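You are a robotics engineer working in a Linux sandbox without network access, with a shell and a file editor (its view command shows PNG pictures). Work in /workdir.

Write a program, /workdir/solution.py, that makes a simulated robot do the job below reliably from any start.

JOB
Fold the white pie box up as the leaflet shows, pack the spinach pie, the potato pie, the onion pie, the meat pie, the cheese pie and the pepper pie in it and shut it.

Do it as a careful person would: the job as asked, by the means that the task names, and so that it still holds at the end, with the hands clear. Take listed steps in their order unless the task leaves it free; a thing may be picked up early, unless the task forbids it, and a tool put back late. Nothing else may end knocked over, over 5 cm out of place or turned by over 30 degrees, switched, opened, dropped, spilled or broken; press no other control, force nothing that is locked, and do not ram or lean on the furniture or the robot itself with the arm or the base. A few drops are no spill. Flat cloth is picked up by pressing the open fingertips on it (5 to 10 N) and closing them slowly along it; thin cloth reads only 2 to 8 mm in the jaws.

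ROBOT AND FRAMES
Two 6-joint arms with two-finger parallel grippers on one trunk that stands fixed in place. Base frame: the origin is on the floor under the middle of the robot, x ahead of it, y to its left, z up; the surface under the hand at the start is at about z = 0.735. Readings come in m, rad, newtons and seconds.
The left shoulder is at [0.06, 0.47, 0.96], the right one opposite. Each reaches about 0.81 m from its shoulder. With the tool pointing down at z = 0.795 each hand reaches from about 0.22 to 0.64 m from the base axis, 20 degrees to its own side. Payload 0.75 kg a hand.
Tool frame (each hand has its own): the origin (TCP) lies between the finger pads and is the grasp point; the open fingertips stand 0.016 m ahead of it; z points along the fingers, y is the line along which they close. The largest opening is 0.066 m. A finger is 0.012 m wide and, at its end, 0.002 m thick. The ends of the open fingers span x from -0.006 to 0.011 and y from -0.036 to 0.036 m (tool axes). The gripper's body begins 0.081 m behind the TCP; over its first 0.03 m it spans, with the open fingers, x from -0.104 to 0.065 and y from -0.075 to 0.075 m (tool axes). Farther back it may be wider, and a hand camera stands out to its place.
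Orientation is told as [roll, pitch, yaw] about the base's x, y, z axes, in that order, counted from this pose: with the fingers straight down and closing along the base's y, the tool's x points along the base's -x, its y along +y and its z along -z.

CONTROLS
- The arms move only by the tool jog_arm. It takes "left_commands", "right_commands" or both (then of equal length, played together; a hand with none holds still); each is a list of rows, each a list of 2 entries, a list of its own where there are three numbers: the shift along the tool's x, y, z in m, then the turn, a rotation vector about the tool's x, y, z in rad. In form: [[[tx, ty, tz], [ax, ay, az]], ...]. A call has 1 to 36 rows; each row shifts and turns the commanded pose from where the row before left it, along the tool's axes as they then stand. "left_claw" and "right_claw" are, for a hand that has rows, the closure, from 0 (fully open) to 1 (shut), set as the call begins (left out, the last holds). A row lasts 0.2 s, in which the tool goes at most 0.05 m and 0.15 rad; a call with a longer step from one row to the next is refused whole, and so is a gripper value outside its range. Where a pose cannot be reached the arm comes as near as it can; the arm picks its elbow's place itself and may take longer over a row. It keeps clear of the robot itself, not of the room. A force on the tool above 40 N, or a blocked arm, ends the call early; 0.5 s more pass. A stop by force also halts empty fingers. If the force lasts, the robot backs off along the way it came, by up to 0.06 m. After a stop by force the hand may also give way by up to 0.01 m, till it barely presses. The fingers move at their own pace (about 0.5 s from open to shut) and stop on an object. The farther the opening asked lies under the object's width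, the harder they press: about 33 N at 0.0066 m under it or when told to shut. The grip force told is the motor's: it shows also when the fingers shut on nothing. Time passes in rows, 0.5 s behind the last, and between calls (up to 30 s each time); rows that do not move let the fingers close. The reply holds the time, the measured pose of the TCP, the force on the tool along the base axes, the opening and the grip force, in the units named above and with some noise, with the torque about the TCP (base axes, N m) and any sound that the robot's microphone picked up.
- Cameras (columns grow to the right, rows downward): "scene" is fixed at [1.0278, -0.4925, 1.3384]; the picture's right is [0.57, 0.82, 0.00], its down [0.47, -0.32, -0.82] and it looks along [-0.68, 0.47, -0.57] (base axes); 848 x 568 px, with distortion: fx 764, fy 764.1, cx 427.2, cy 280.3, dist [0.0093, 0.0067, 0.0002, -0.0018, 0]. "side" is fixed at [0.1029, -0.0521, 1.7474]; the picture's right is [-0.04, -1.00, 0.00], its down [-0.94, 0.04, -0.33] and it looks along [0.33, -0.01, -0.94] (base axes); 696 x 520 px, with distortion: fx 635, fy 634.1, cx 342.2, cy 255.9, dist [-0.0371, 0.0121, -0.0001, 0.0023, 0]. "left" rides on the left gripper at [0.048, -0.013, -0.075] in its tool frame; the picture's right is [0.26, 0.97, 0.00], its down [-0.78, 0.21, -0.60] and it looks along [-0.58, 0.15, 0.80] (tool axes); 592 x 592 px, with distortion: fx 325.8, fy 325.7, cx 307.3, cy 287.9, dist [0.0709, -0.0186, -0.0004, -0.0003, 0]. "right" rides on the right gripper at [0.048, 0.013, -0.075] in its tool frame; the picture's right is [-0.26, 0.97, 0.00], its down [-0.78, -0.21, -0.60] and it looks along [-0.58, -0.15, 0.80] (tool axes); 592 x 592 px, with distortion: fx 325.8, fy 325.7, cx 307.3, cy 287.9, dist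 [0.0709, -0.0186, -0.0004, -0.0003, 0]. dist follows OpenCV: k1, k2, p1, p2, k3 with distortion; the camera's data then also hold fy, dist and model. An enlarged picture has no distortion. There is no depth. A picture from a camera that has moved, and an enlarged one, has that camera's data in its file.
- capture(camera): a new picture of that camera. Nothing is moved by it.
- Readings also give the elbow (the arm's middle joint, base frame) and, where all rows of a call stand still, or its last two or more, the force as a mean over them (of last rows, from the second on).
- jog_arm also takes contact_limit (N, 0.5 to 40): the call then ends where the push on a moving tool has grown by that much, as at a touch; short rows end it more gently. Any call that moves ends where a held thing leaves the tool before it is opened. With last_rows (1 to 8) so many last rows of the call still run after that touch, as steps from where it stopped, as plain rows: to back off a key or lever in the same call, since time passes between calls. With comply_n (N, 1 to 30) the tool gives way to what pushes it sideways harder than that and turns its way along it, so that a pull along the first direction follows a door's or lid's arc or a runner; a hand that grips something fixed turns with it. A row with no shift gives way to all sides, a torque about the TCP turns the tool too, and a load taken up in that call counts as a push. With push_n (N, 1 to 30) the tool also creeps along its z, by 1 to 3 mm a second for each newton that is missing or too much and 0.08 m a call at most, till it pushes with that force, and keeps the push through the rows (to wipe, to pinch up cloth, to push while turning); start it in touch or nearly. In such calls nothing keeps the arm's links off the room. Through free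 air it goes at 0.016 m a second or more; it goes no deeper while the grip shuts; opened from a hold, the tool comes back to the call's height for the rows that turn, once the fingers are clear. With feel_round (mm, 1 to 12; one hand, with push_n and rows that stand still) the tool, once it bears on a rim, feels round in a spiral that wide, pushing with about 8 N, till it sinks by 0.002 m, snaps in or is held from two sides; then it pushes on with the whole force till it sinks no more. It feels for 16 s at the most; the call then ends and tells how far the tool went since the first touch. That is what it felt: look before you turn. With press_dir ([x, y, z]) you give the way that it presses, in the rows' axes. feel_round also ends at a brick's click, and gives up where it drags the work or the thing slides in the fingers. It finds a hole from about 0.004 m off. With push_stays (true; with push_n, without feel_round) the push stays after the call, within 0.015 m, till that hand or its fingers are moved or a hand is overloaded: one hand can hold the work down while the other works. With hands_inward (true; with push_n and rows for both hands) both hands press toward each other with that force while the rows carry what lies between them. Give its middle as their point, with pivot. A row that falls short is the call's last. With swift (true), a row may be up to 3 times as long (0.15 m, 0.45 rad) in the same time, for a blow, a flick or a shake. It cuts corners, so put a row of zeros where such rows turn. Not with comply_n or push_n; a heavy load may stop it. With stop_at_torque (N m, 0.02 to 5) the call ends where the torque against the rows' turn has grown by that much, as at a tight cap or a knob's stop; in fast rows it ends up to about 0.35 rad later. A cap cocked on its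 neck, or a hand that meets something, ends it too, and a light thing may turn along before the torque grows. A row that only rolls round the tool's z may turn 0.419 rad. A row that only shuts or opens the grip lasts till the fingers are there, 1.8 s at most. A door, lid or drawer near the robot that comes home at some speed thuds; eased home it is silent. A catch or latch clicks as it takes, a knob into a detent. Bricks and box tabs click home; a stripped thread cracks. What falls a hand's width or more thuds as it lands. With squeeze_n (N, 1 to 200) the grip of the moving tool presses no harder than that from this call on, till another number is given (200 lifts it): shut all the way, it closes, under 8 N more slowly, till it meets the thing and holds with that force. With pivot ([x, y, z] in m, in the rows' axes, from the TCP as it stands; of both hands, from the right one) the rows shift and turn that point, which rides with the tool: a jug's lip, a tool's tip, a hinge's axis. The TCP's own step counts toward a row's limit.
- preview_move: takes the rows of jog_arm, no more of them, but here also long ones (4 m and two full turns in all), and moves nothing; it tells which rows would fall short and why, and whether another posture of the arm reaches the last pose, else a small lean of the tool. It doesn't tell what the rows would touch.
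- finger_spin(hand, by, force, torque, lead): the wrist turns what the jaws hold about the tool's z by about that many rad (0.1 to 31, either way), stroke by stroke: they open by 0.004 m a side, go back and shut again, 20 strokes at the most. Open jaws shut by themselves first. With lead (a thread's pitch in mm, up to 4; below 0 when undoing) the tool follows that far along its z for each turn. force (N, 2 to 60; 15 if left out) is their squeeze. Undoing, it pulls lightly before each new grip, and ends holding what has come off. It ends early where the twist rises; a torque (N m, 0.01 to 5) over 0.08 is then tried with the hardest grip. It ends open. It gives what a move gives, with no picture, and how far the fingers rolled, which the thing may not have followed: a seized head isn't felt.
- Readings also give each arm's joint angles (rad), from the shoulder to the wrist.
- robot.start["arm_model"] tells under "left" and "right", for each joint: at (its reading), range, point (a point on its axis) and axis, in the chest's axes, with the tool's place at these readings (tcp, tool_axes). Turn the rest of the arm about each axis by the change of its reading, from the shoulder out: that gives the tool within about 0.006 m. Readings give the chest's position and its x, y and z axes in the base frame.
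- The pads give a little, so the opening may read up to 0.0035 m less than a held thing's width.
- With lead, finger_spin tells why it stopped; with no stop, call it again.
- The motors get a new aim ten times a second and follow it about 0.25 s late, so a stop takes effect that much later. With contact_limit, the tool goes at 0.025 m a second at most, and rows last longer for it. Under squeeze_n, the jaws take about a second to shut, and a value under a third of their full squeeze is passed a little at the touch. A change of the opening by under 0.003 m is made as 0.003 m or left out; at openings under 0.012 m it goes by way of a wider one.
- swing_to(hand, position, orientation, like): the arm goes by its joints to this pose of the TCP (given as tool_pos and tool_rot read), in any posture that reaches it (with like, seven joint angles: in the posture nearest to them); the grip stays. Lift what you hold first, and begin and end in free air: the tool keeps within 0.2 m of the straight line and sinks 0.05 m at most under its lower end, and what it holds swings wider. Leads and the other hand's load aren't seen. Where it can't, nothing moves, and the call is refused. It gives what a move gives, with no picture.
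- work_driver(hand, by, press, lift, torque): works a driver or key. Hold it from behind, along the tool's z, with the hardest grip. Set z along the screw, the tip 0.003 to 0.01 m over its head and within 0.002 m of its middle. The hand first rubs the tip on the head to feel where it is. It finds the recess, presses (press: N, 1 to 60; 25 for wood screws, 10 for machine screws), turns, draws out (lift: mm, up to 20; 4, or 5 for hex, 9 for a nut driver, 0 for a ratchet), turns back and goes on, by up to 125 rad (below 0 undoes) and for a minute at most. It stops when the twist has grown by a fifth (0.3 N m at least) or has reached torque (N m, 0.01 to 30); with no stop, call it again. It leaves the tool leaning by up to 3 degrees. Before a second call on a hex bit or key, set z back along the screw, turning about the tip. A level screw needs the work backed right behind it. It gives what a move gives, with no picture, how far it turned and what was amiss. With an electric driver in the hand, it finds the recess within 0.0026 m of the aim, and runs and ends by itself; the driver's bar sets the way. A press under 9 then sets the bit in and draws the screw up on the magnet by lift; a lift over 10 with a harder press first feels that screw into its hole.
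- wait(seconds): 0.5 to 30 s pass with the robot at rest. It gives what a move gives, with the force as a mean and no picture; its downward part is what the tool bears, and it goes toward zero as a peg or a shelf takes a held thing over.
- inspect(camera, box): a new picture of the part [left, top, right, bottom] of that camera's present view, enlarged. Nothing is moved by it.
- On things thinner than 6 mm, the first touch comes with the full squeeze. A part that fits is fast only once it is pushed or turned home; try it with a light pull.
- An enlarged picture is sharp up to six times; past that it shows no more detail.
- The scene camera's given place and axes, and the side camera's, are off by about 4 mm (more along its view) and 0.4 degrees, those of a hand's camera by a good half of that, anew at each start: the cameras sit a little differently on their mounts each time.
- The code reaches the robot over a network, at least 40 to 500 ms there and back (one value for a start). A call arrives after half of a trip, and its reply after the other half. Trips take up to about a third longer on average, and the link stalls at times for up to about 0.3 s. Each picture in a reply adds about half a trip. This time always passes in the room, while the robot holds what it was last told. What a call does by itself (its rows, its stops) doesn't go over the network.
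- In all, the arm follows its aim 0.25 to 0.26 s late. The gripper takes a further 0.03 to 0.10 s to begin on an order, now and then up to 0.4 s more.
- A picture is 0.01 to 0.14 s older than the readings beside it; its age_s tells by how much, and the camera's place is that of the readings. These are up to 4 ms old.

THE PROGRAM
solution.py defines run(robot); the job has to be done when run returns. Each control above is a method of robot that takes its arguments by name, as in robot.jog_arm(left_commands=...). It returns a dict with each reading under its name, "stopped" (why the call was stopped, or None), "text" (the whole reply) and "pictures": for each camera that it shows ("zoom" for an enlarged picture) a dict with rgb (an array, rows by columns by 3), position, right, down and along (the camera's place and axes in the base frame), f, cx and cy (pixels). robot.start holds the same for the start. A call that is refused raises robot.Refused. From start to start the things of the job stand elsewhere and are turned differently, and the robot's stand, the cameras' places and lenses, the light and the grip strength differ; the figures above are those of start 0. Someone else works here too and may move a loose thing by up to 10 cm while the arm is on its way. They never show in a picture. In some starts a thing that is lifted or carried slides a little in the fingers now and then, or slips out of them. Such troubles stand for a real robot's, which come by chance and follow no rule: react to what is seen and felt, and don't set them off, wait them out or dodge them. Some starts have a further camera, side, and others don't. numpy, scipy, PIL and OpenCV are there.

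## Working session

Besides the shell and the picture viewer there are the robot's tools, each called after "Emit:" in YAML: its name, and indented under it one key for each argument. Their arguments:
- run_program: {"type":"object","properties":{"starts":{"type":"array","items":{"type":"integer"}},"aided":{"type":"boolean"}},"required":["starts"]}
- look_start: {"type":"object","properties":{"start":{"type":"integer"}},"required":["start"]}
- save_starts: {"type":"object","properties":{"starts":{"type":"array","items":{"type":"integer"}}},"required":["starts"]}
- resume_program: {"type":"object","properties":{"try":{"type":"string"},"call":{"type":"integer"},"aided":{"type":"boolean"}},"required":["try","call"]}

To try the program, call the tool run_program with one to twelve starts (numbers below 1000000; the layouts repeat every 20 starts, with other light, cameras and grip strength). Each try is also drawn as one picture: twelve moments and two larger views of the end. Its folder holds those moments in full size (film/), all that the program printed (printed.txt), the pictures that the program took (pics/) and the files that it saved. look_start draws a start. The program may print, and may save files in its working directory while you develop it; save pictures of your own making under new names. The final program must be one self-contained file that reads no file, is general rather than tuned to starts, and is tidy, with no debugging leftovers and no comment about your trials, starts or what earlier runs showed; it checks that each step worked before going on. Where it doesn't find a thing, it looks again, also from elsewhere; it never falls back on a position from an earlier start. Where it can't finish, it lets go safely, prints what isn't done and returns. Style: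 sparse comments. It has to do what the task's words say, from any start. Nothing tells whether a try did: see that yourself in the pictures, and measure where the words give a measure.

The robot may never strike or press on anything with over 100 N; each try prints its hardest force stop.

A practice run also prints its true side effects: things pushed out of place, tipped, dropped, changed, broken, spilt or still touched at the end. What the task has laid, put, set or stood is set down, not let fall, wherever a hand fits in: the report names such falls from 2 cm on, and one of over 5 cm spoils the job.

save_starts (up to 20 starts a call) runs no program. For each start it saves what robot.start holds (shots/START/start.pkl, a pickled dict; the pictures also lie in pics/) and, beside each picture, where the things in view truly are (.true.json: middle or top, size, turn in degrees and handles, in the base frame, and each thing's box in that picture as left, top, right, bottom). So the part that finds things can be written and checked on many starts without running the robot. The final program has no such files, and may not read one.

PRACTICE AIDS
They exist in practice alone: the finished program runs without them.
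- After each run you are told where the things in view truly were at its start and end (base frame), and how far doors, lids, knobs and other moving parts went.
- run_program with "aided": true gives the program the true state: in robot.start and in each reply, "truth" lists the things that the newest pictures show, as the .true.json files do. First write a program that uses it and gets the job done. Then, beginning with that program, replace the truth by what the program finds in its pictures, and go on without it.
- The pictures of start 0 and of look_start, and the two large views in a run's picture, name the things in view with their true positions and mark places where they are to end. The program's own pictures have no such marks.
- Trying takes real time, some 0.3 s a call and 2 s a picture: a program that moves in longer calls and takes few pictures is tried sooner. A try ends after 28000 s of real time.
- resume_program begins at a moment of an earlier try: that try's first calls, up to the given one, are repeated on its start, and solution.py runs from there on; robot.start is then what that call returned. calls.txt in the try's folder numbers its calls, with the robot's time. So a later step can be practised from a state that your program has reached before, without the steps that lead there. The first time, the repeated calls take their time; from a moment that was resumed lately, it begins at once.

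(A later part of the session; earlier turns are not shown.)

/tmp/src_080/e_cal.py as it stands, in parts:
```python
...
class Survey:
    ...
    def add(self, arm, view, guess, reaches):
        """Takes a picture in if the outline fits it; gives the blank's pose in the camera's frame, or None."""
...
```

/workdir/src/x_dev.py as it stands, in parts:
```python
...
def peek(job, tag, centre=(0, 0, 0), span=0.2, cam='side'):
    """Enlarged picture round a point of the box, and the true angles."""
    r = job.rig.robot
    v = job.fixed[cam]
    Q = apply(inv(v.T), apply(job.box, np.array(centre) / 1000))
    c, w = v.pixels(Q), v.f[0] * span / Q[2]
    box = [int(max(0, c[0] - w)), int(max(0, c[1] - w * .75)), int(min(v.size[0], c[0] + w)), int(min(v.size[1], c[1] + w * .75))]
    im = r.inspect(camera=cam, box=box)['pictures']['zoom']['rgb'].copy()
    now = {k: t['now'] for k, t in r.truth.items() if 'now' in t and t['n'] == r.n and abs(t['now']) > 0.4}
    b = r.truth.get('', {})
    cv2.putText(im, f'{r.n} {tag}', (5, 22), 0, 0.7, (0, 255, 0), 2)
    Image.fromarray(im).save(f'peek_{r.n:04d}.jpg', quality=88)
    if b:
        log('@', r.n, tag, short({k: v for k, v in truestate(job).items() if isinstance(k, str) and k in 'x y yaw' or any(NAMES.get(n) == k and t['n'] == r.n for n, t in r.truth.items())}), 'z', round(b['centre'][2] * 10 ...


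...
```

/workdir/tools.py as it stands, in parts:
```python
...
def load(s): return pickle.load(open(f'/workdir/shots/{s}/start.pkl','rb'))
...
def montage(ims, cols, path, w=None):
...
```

View /workdir/pics/m0.png

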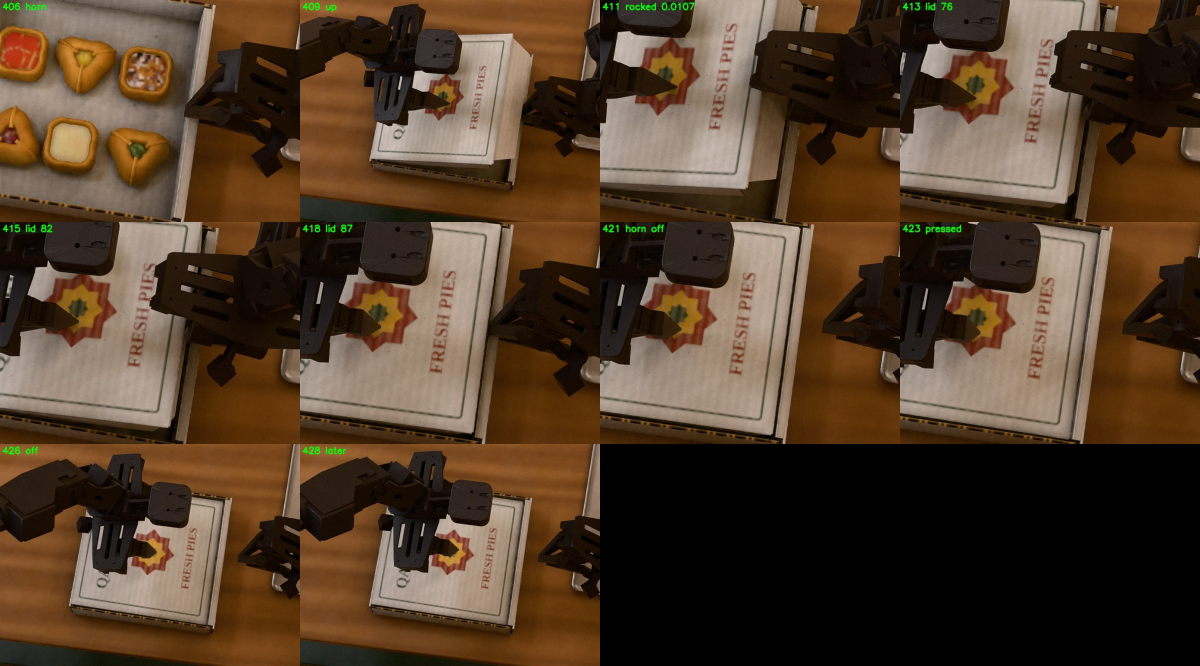

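```bash
cd /workdir && cp -r src /tmp/src_083 && python3 - <<'E'
from tools import *
ims=[]
for s in range(20):
    d=load(s); p=d['pictures']
    im=p['scene']['rgb'].copy(); cv2.putText(im,f"{s} {np.round(p['scene']['position'],2)} {'side' in p}",(5,40),0,1.2,(0,255,0),3); ims.append(im)
montage(ims,4,'pics/m1.png',w=380)
E
```

```text
(no output)
```

View /workdir/pics/m1.png

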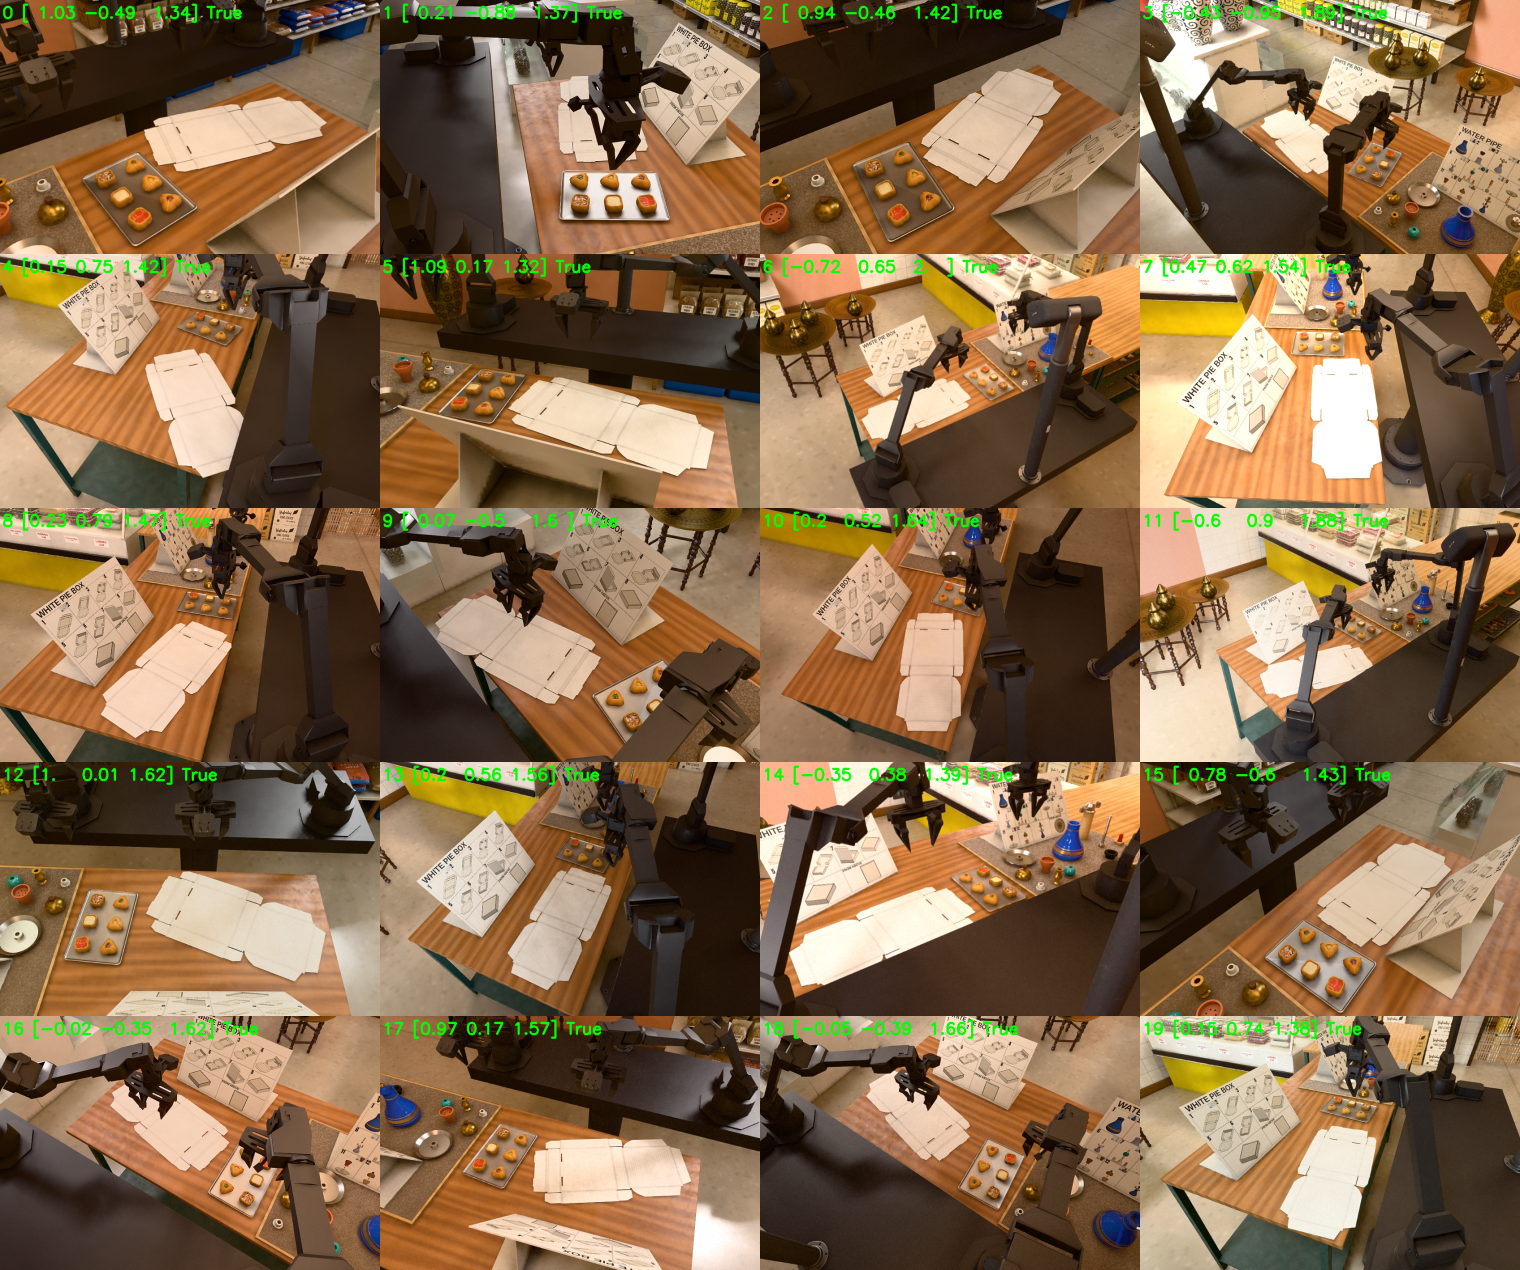

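```bash
cd /workdir && python3 - <<'E'
import glob,pickle
from tools import *
fs=sorted(glob.glob('runs/*/snap_*.pkl')); ims=[]; seen=set(); keep=[]
for f in fs:
    s=pickle.load(open(f,'rb'))
    if 'state' not in s or any(p in s['tag'] for p in ('spin','pot','onio','meat','chee','pepp')): continue
    key=(s['tag'],s['arm'],tuple(np.round(s['camera'][:3,3]/0.03)))
    if key in seen: continue
    seen.add(key); keep.append(f)
    im=s['rgb'].copy(); cv2.putText(im,f"{f[5:8]}/{f[-8:-4]} {s['arm'][0]} {s['tag']}",(5,40),0,1.1,(0,255,0),3); ims.append(im)
print(len(fs),len(ims)); pickle.dump(keep,open('/tmp/keep.pkl','wb'))
montage(ims,7,'pics/m1.png',w=215)
E
```

```text
170 64
```

View /workdir/pics/m1.png

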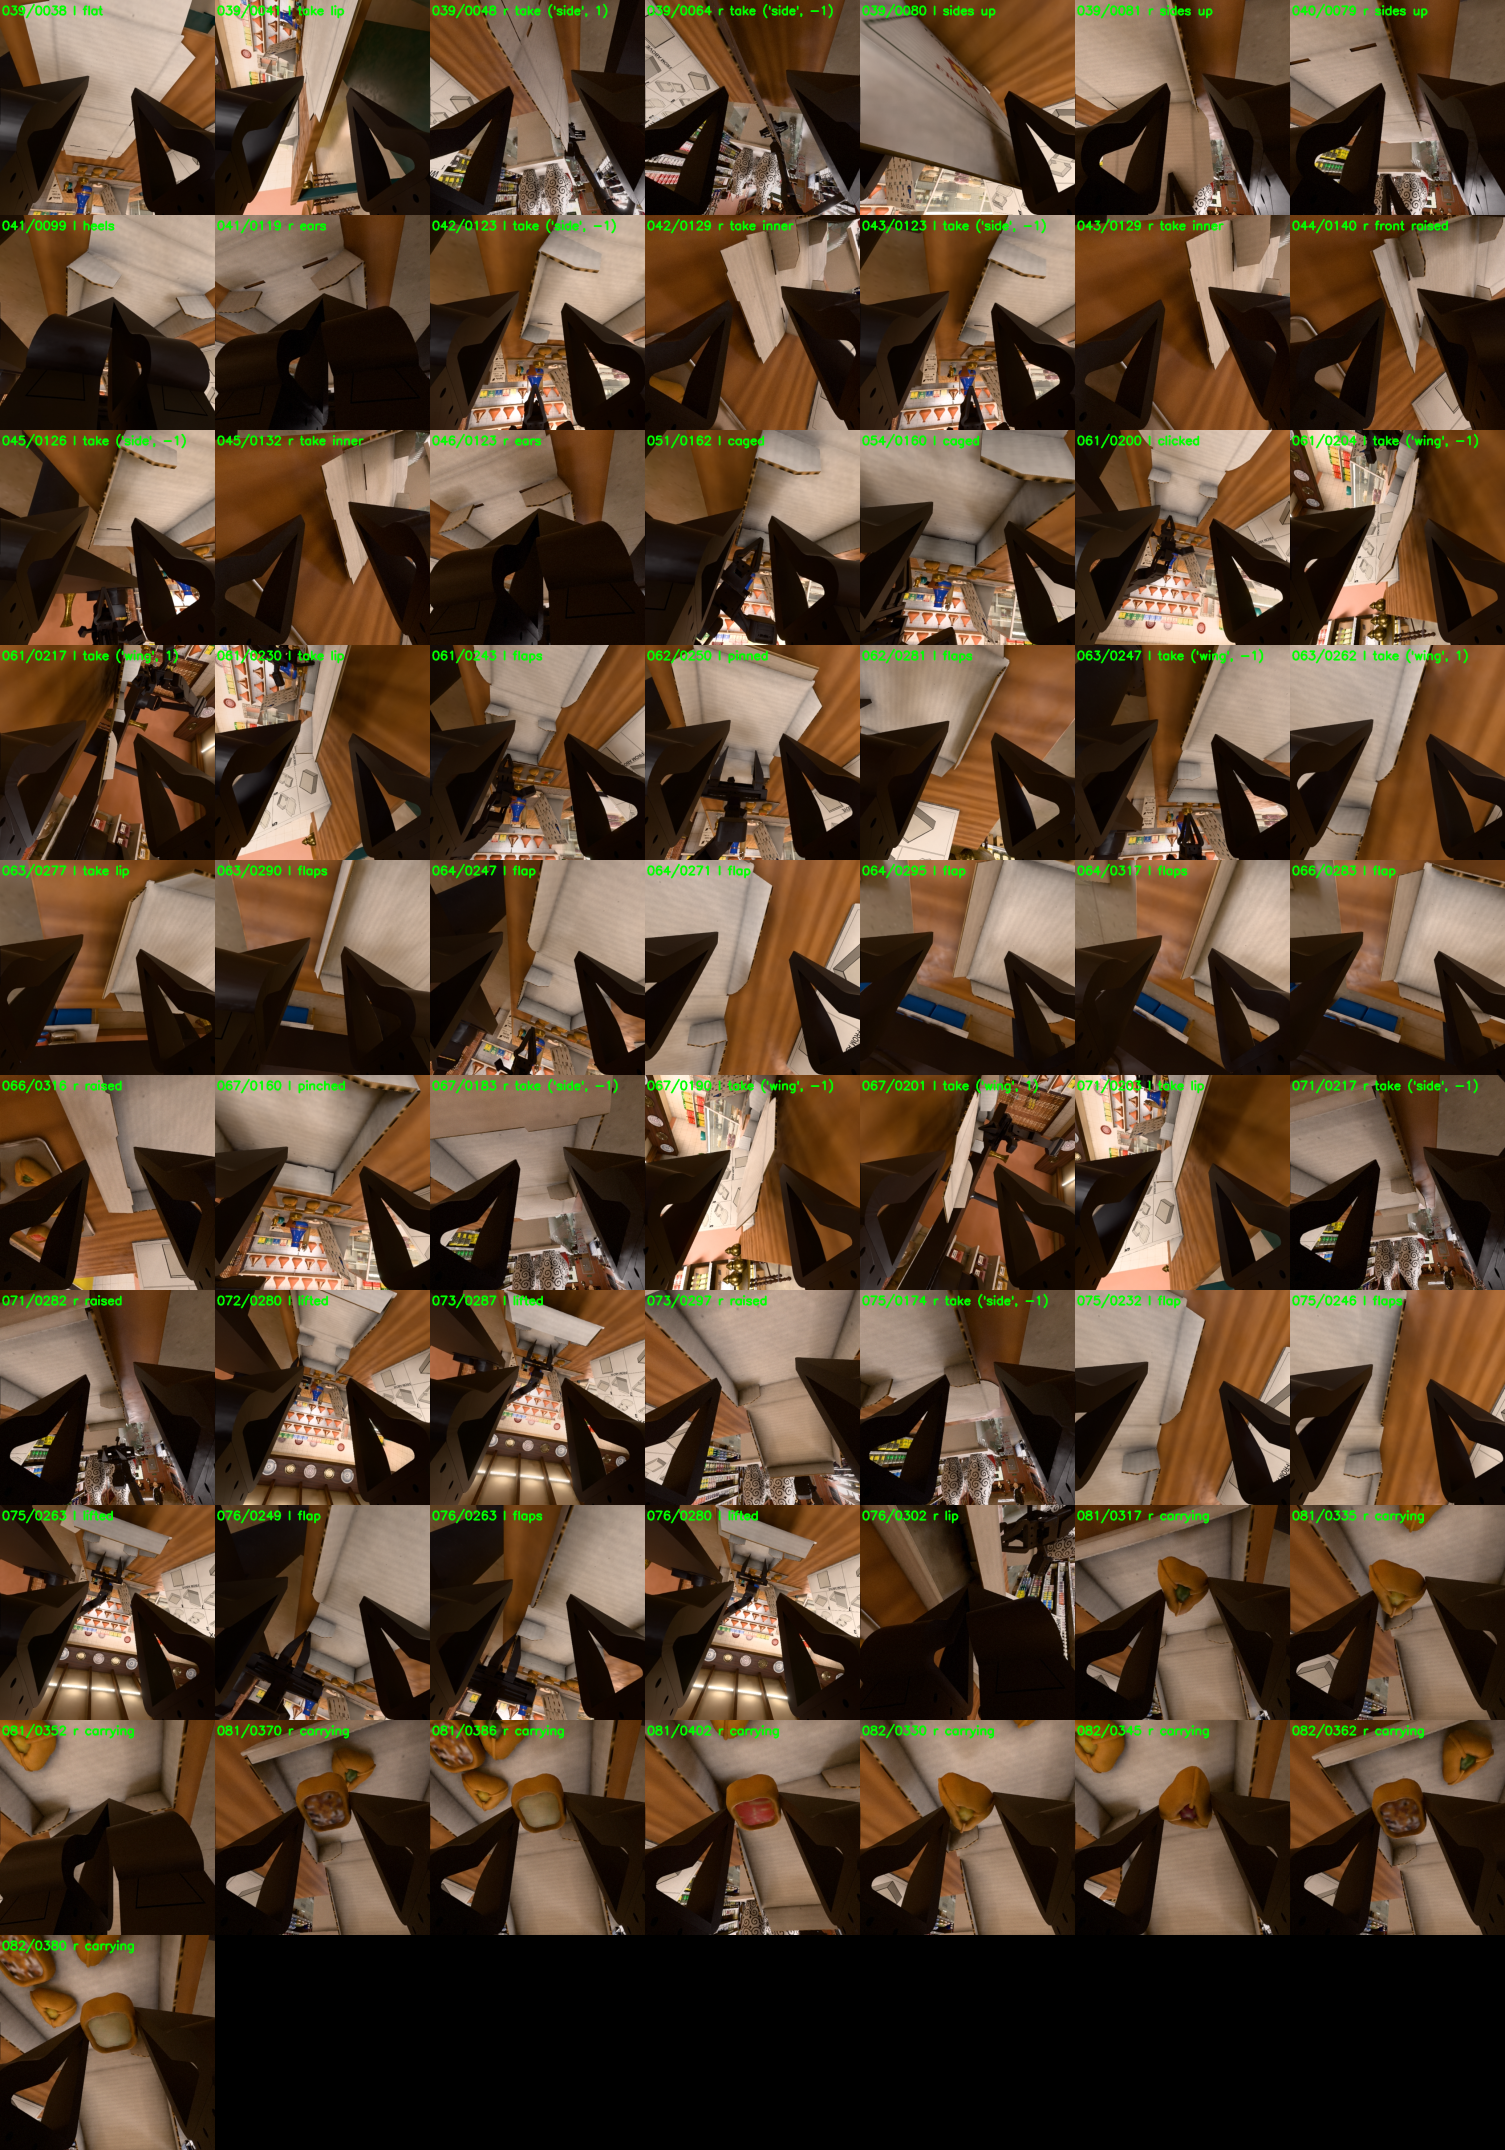

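```bash
cd /workdir && ls runs/083_start13/pics | head -8; cat runs/083_start13/pics/$(ls runs/083_start13/pics | grep json | head -1); echo; head -c 600 runs/083_start13/calls.txt; echo; tail -n 3 runs/083_start13/calls.txt | cut -c1-200; df -h . | tail -1; du -sh runs; ls runs | head -12; grep -h "take_lip\|raise_side\|edge" runs/040_start13/solution.py | tail -8; grep -A12 "def experiment" runs/041_start13/solution.py
```

```text
456_right.json
456_right.png
462_zoom.json
462_zoom.png
465_zoom.json
465_zoom.png
467_zoom.json
467_zoom.png
{"position": [0.4088, -0.0311, 0.8823], "right": [-0.9675, 0.2434, 0.0682], "down": [0.1876, 0.5102, 0.8394], "along": [0.1695, 0.8249, -0.5393], "f": 325.8, "cx": 307.3, "cy": 287.9, "fy": 325.7, "dist": [0.0709, -0.0186, -0.0004, -0.0003, 0], "model": "radial", "age_s": 0.118}
1 3.1 s jog_arm
2 5.3 s jog_arm
3 5.4 s capture
4 8.1 s jog_arm
5 8.2 s capture
6 12.6 s jog_arm
7 12.7 s capture
8 15.0 s jog_arm
9 15.2 s capture
10 20.6 s jog_arm
11 20.7 s capture
12 23.3 s jog_arm
13 23.4 s capture
14 26.6 s jog_arm
15 26.7 s capture
16 31.1 s jog_arm
17 34.5 s jog_arm
18 34.6 s capture
19 37.6 s jog_arm
20 37.7 s capture
21 42.2 s jog_arm
22 42.3 s capture
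23 45.1 s jog_arm
24 45.2 s capture
25 50.9 s jog_arm
26 50.9 s capture
27 53.7 s jog_arm
28 53.8 s capture
29 57.1 s jog_arm
30 57.2 s capture
31 61.7 s jog_arm
32 65.1 s jog_arm
33 67.1 s jog_arm
34 68.3 s jog_arm
35
426 723.6 s inspect
427 744.3 s wait
428 744.4 s inspect
/dev/vda        252G  2.8G   79G   4% /
1.2G	runs
002_start2
003_start13
004_start13
004_start6
005_start0
005_start9
006_start13
007_start13
008_start13
009_start13
010_start13
011_start13
    """Points on the edges of both fingers, in the tool's frame."""
    """The middle of the fingertips' lowest edge."""
    def take_lip(self, edge):
        self.drag(STATION['x'], edge - 0.322)
    def raise_side(self, s):
    job.take_lip(0.415)
    job.raise_side(1)
    job.raise_side(-1)
def experiment(robot):
    job = restore(robot, STATE); job.__class__ = Folding; rig = job.rig
    job.fold_ears()
    peek(job, 'free', (0, 0, 0), 0.2)
    checkpoint(job, 'd')
```

```bash
cd /workdir && python3 - <<'E'
import pickle
s=pickle.load(open('runs/082_start13/snap_0315.pkl','rb'))
for k,v in s['all'].items():
    if k in('','left side','front wall','lid','left front ear','inside'): print(k,v)
E
cat runs/083_start13/pics/462_zoom.json; python3 -c "
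from PIL import Image; print(Image.open('/workdir/runs/083_start13/pics/462_zoom.png').size)"; grep -h "^look" runs/040_start13/log.txt runs/043_start13/log.txt runs/075_start13/log.txt | cut -c1-200
```

```text
 {'name': 'white pie box', 'centre': [0.387, -0.015, 0.736], 'size': [0.183, 0.193, 0.003], 'yaw': -2.0, 'tilt': 0, 'foot_top_z': [0.735, 0.738], 'n': 315}
inside {'name': 'white pie box inside', 'top': [0.387, -0.013, 0.738], 'size': [0.156, 0.156], 'yaw': -2.0, 'n': 315}
lid {'name': 'white pie box lid', 'centre': [0.395, 0.188, 0.819], 'moves': 'turns', 'axis': [1.0, -0.04, 0.0], 'pivot': [0.392, 0.115, 0.763], 'now': -0.5, 'shut_open': [90.0, 0.0], 'n': 315}
front wall {'name': 'white pie box front wall', 'centre': [0.384, -0.112, 0.758], 'moves': 'turns', 'axis': [-1.0, 0.04, 0.0], 'pivot': [0.384, -0.112, 0.737], 'now': 89.4, 'shut_open': [90.0, 0.0], 'n': 315}
left side {'name': 'white pie box left side', 'centre': [0.295, -0.012, 0.758], 'moves': 'turns', 'axis': [0.04, 1.0, 0.0], 'pivot': [0.296, -0.012, 0.736], 'now': 88.5, 'shut_open': [90.0, 0.0], 'n': 315}
{"position": [0.0418, -0.0686, 2.0713], "right": [0.1257, -0.9921, 0.0], "down": [-0.9441, -0.1196, -0.3071], "along": [0.3047, 0.0386, -0.9517], "f": 3819.0, "cx": 207.5, "cy": 56.1, "age_s": 0.134}(696, 517)
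look left [409.3  90.1 735.8] [ 0.2  0.1 -0.1] 0.97 292
look 46 take ('side', 1) x=359.0 y=59.0 yaw=4.0 lip=-3 roll=75 0
look 61 take ('side', -1) x=397.0 y=58.0 yaw=-2.0 lip=-2 back=3 lid=-3 roll=-58 wing+=2 side+=82 0
look 78 sides up x=413.0 y=55.0 yaw=0.0 side+=82 side-=82 0
look 79 sides up x=413.0 y=55.0 yaw=0.0 side+=82 side-=82 0
look 123 take ('side', -1) x=413.0 y=55.0 yaw=-0.8 ear-=98 heel+=99 heel-=91 ear+=99 side+=78 side-=68 0
look 129 take inner x=412.0 y=85.0 yaw=0.0 roll=-25 ear-=98 heel+=99 heel-=91 ear+=99 side+=78 side-=88 0
look 174 take ('side', -1) x=410.0 y=2.0 yaw=0.3 front=89 top=79 inner=100 ear-=90 heel+=99 heel-=91 ear+=90 side+=89 side-=90 0
look 181 take ('wing', -1) x=441.0 y=-3.0 yaw=0.0 back=-2 front=89 top=79 inner=100 ear-=90 heel+=99 heel-=91 ear+=90 side+=89 side-=90 pitch=-15 6
look 192 take ('wing', 1) x=390.0 y=-3.0 yaw=0.0 back=-4 front=89 top=79 inner=100 ear-=90 heel+=99 wing-=56 heel-=91 ear+=90 side+=89 side-=88 pitch=-14 6
look 203 take lip x=399.0 y=-7.0 yaw=0.0 back=-3 front=89 top=79 inner=100 ear-=90 heel+=99 wing+=58 wing-=56 heel-=91 ear+=90 side+=89 side-=88 pitch=-12 10
look 216 flap x=388.0 y=-13.0 yaw=0.0 lip=57 front=89 top=79 inner=100 ear-=90 heel+=99 wing+=58 wing-=56 heel-=91 ear+=90 side+=89 side-=88 2
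look 232 flap x=390.0 y=-13.0 yaw=-0.8 lip=57 front=89 top=79 inner=100 ear-=90 heel+=98 wing+=58 wing-=63 heel-=91 ear+=90 side+=89 side-=88 1
look 246 flaps x=388.0 y=-8.0 yaw=0.8 lip=57 front=89 top=79 inner=100 ear-=90 heel+=98 wing+=101 wing-=63 heel-=91 ear+=90 side+=89 side-=88 0
look 263 lifted x=388.0 y=-8.0 yaw=0.0 lip=57 front=89 top=79 inner=100 ear-=90 heel+=98 wing+=101 wing-=63 heel-=91 ear+=90 side+=89 side-=88 0
```

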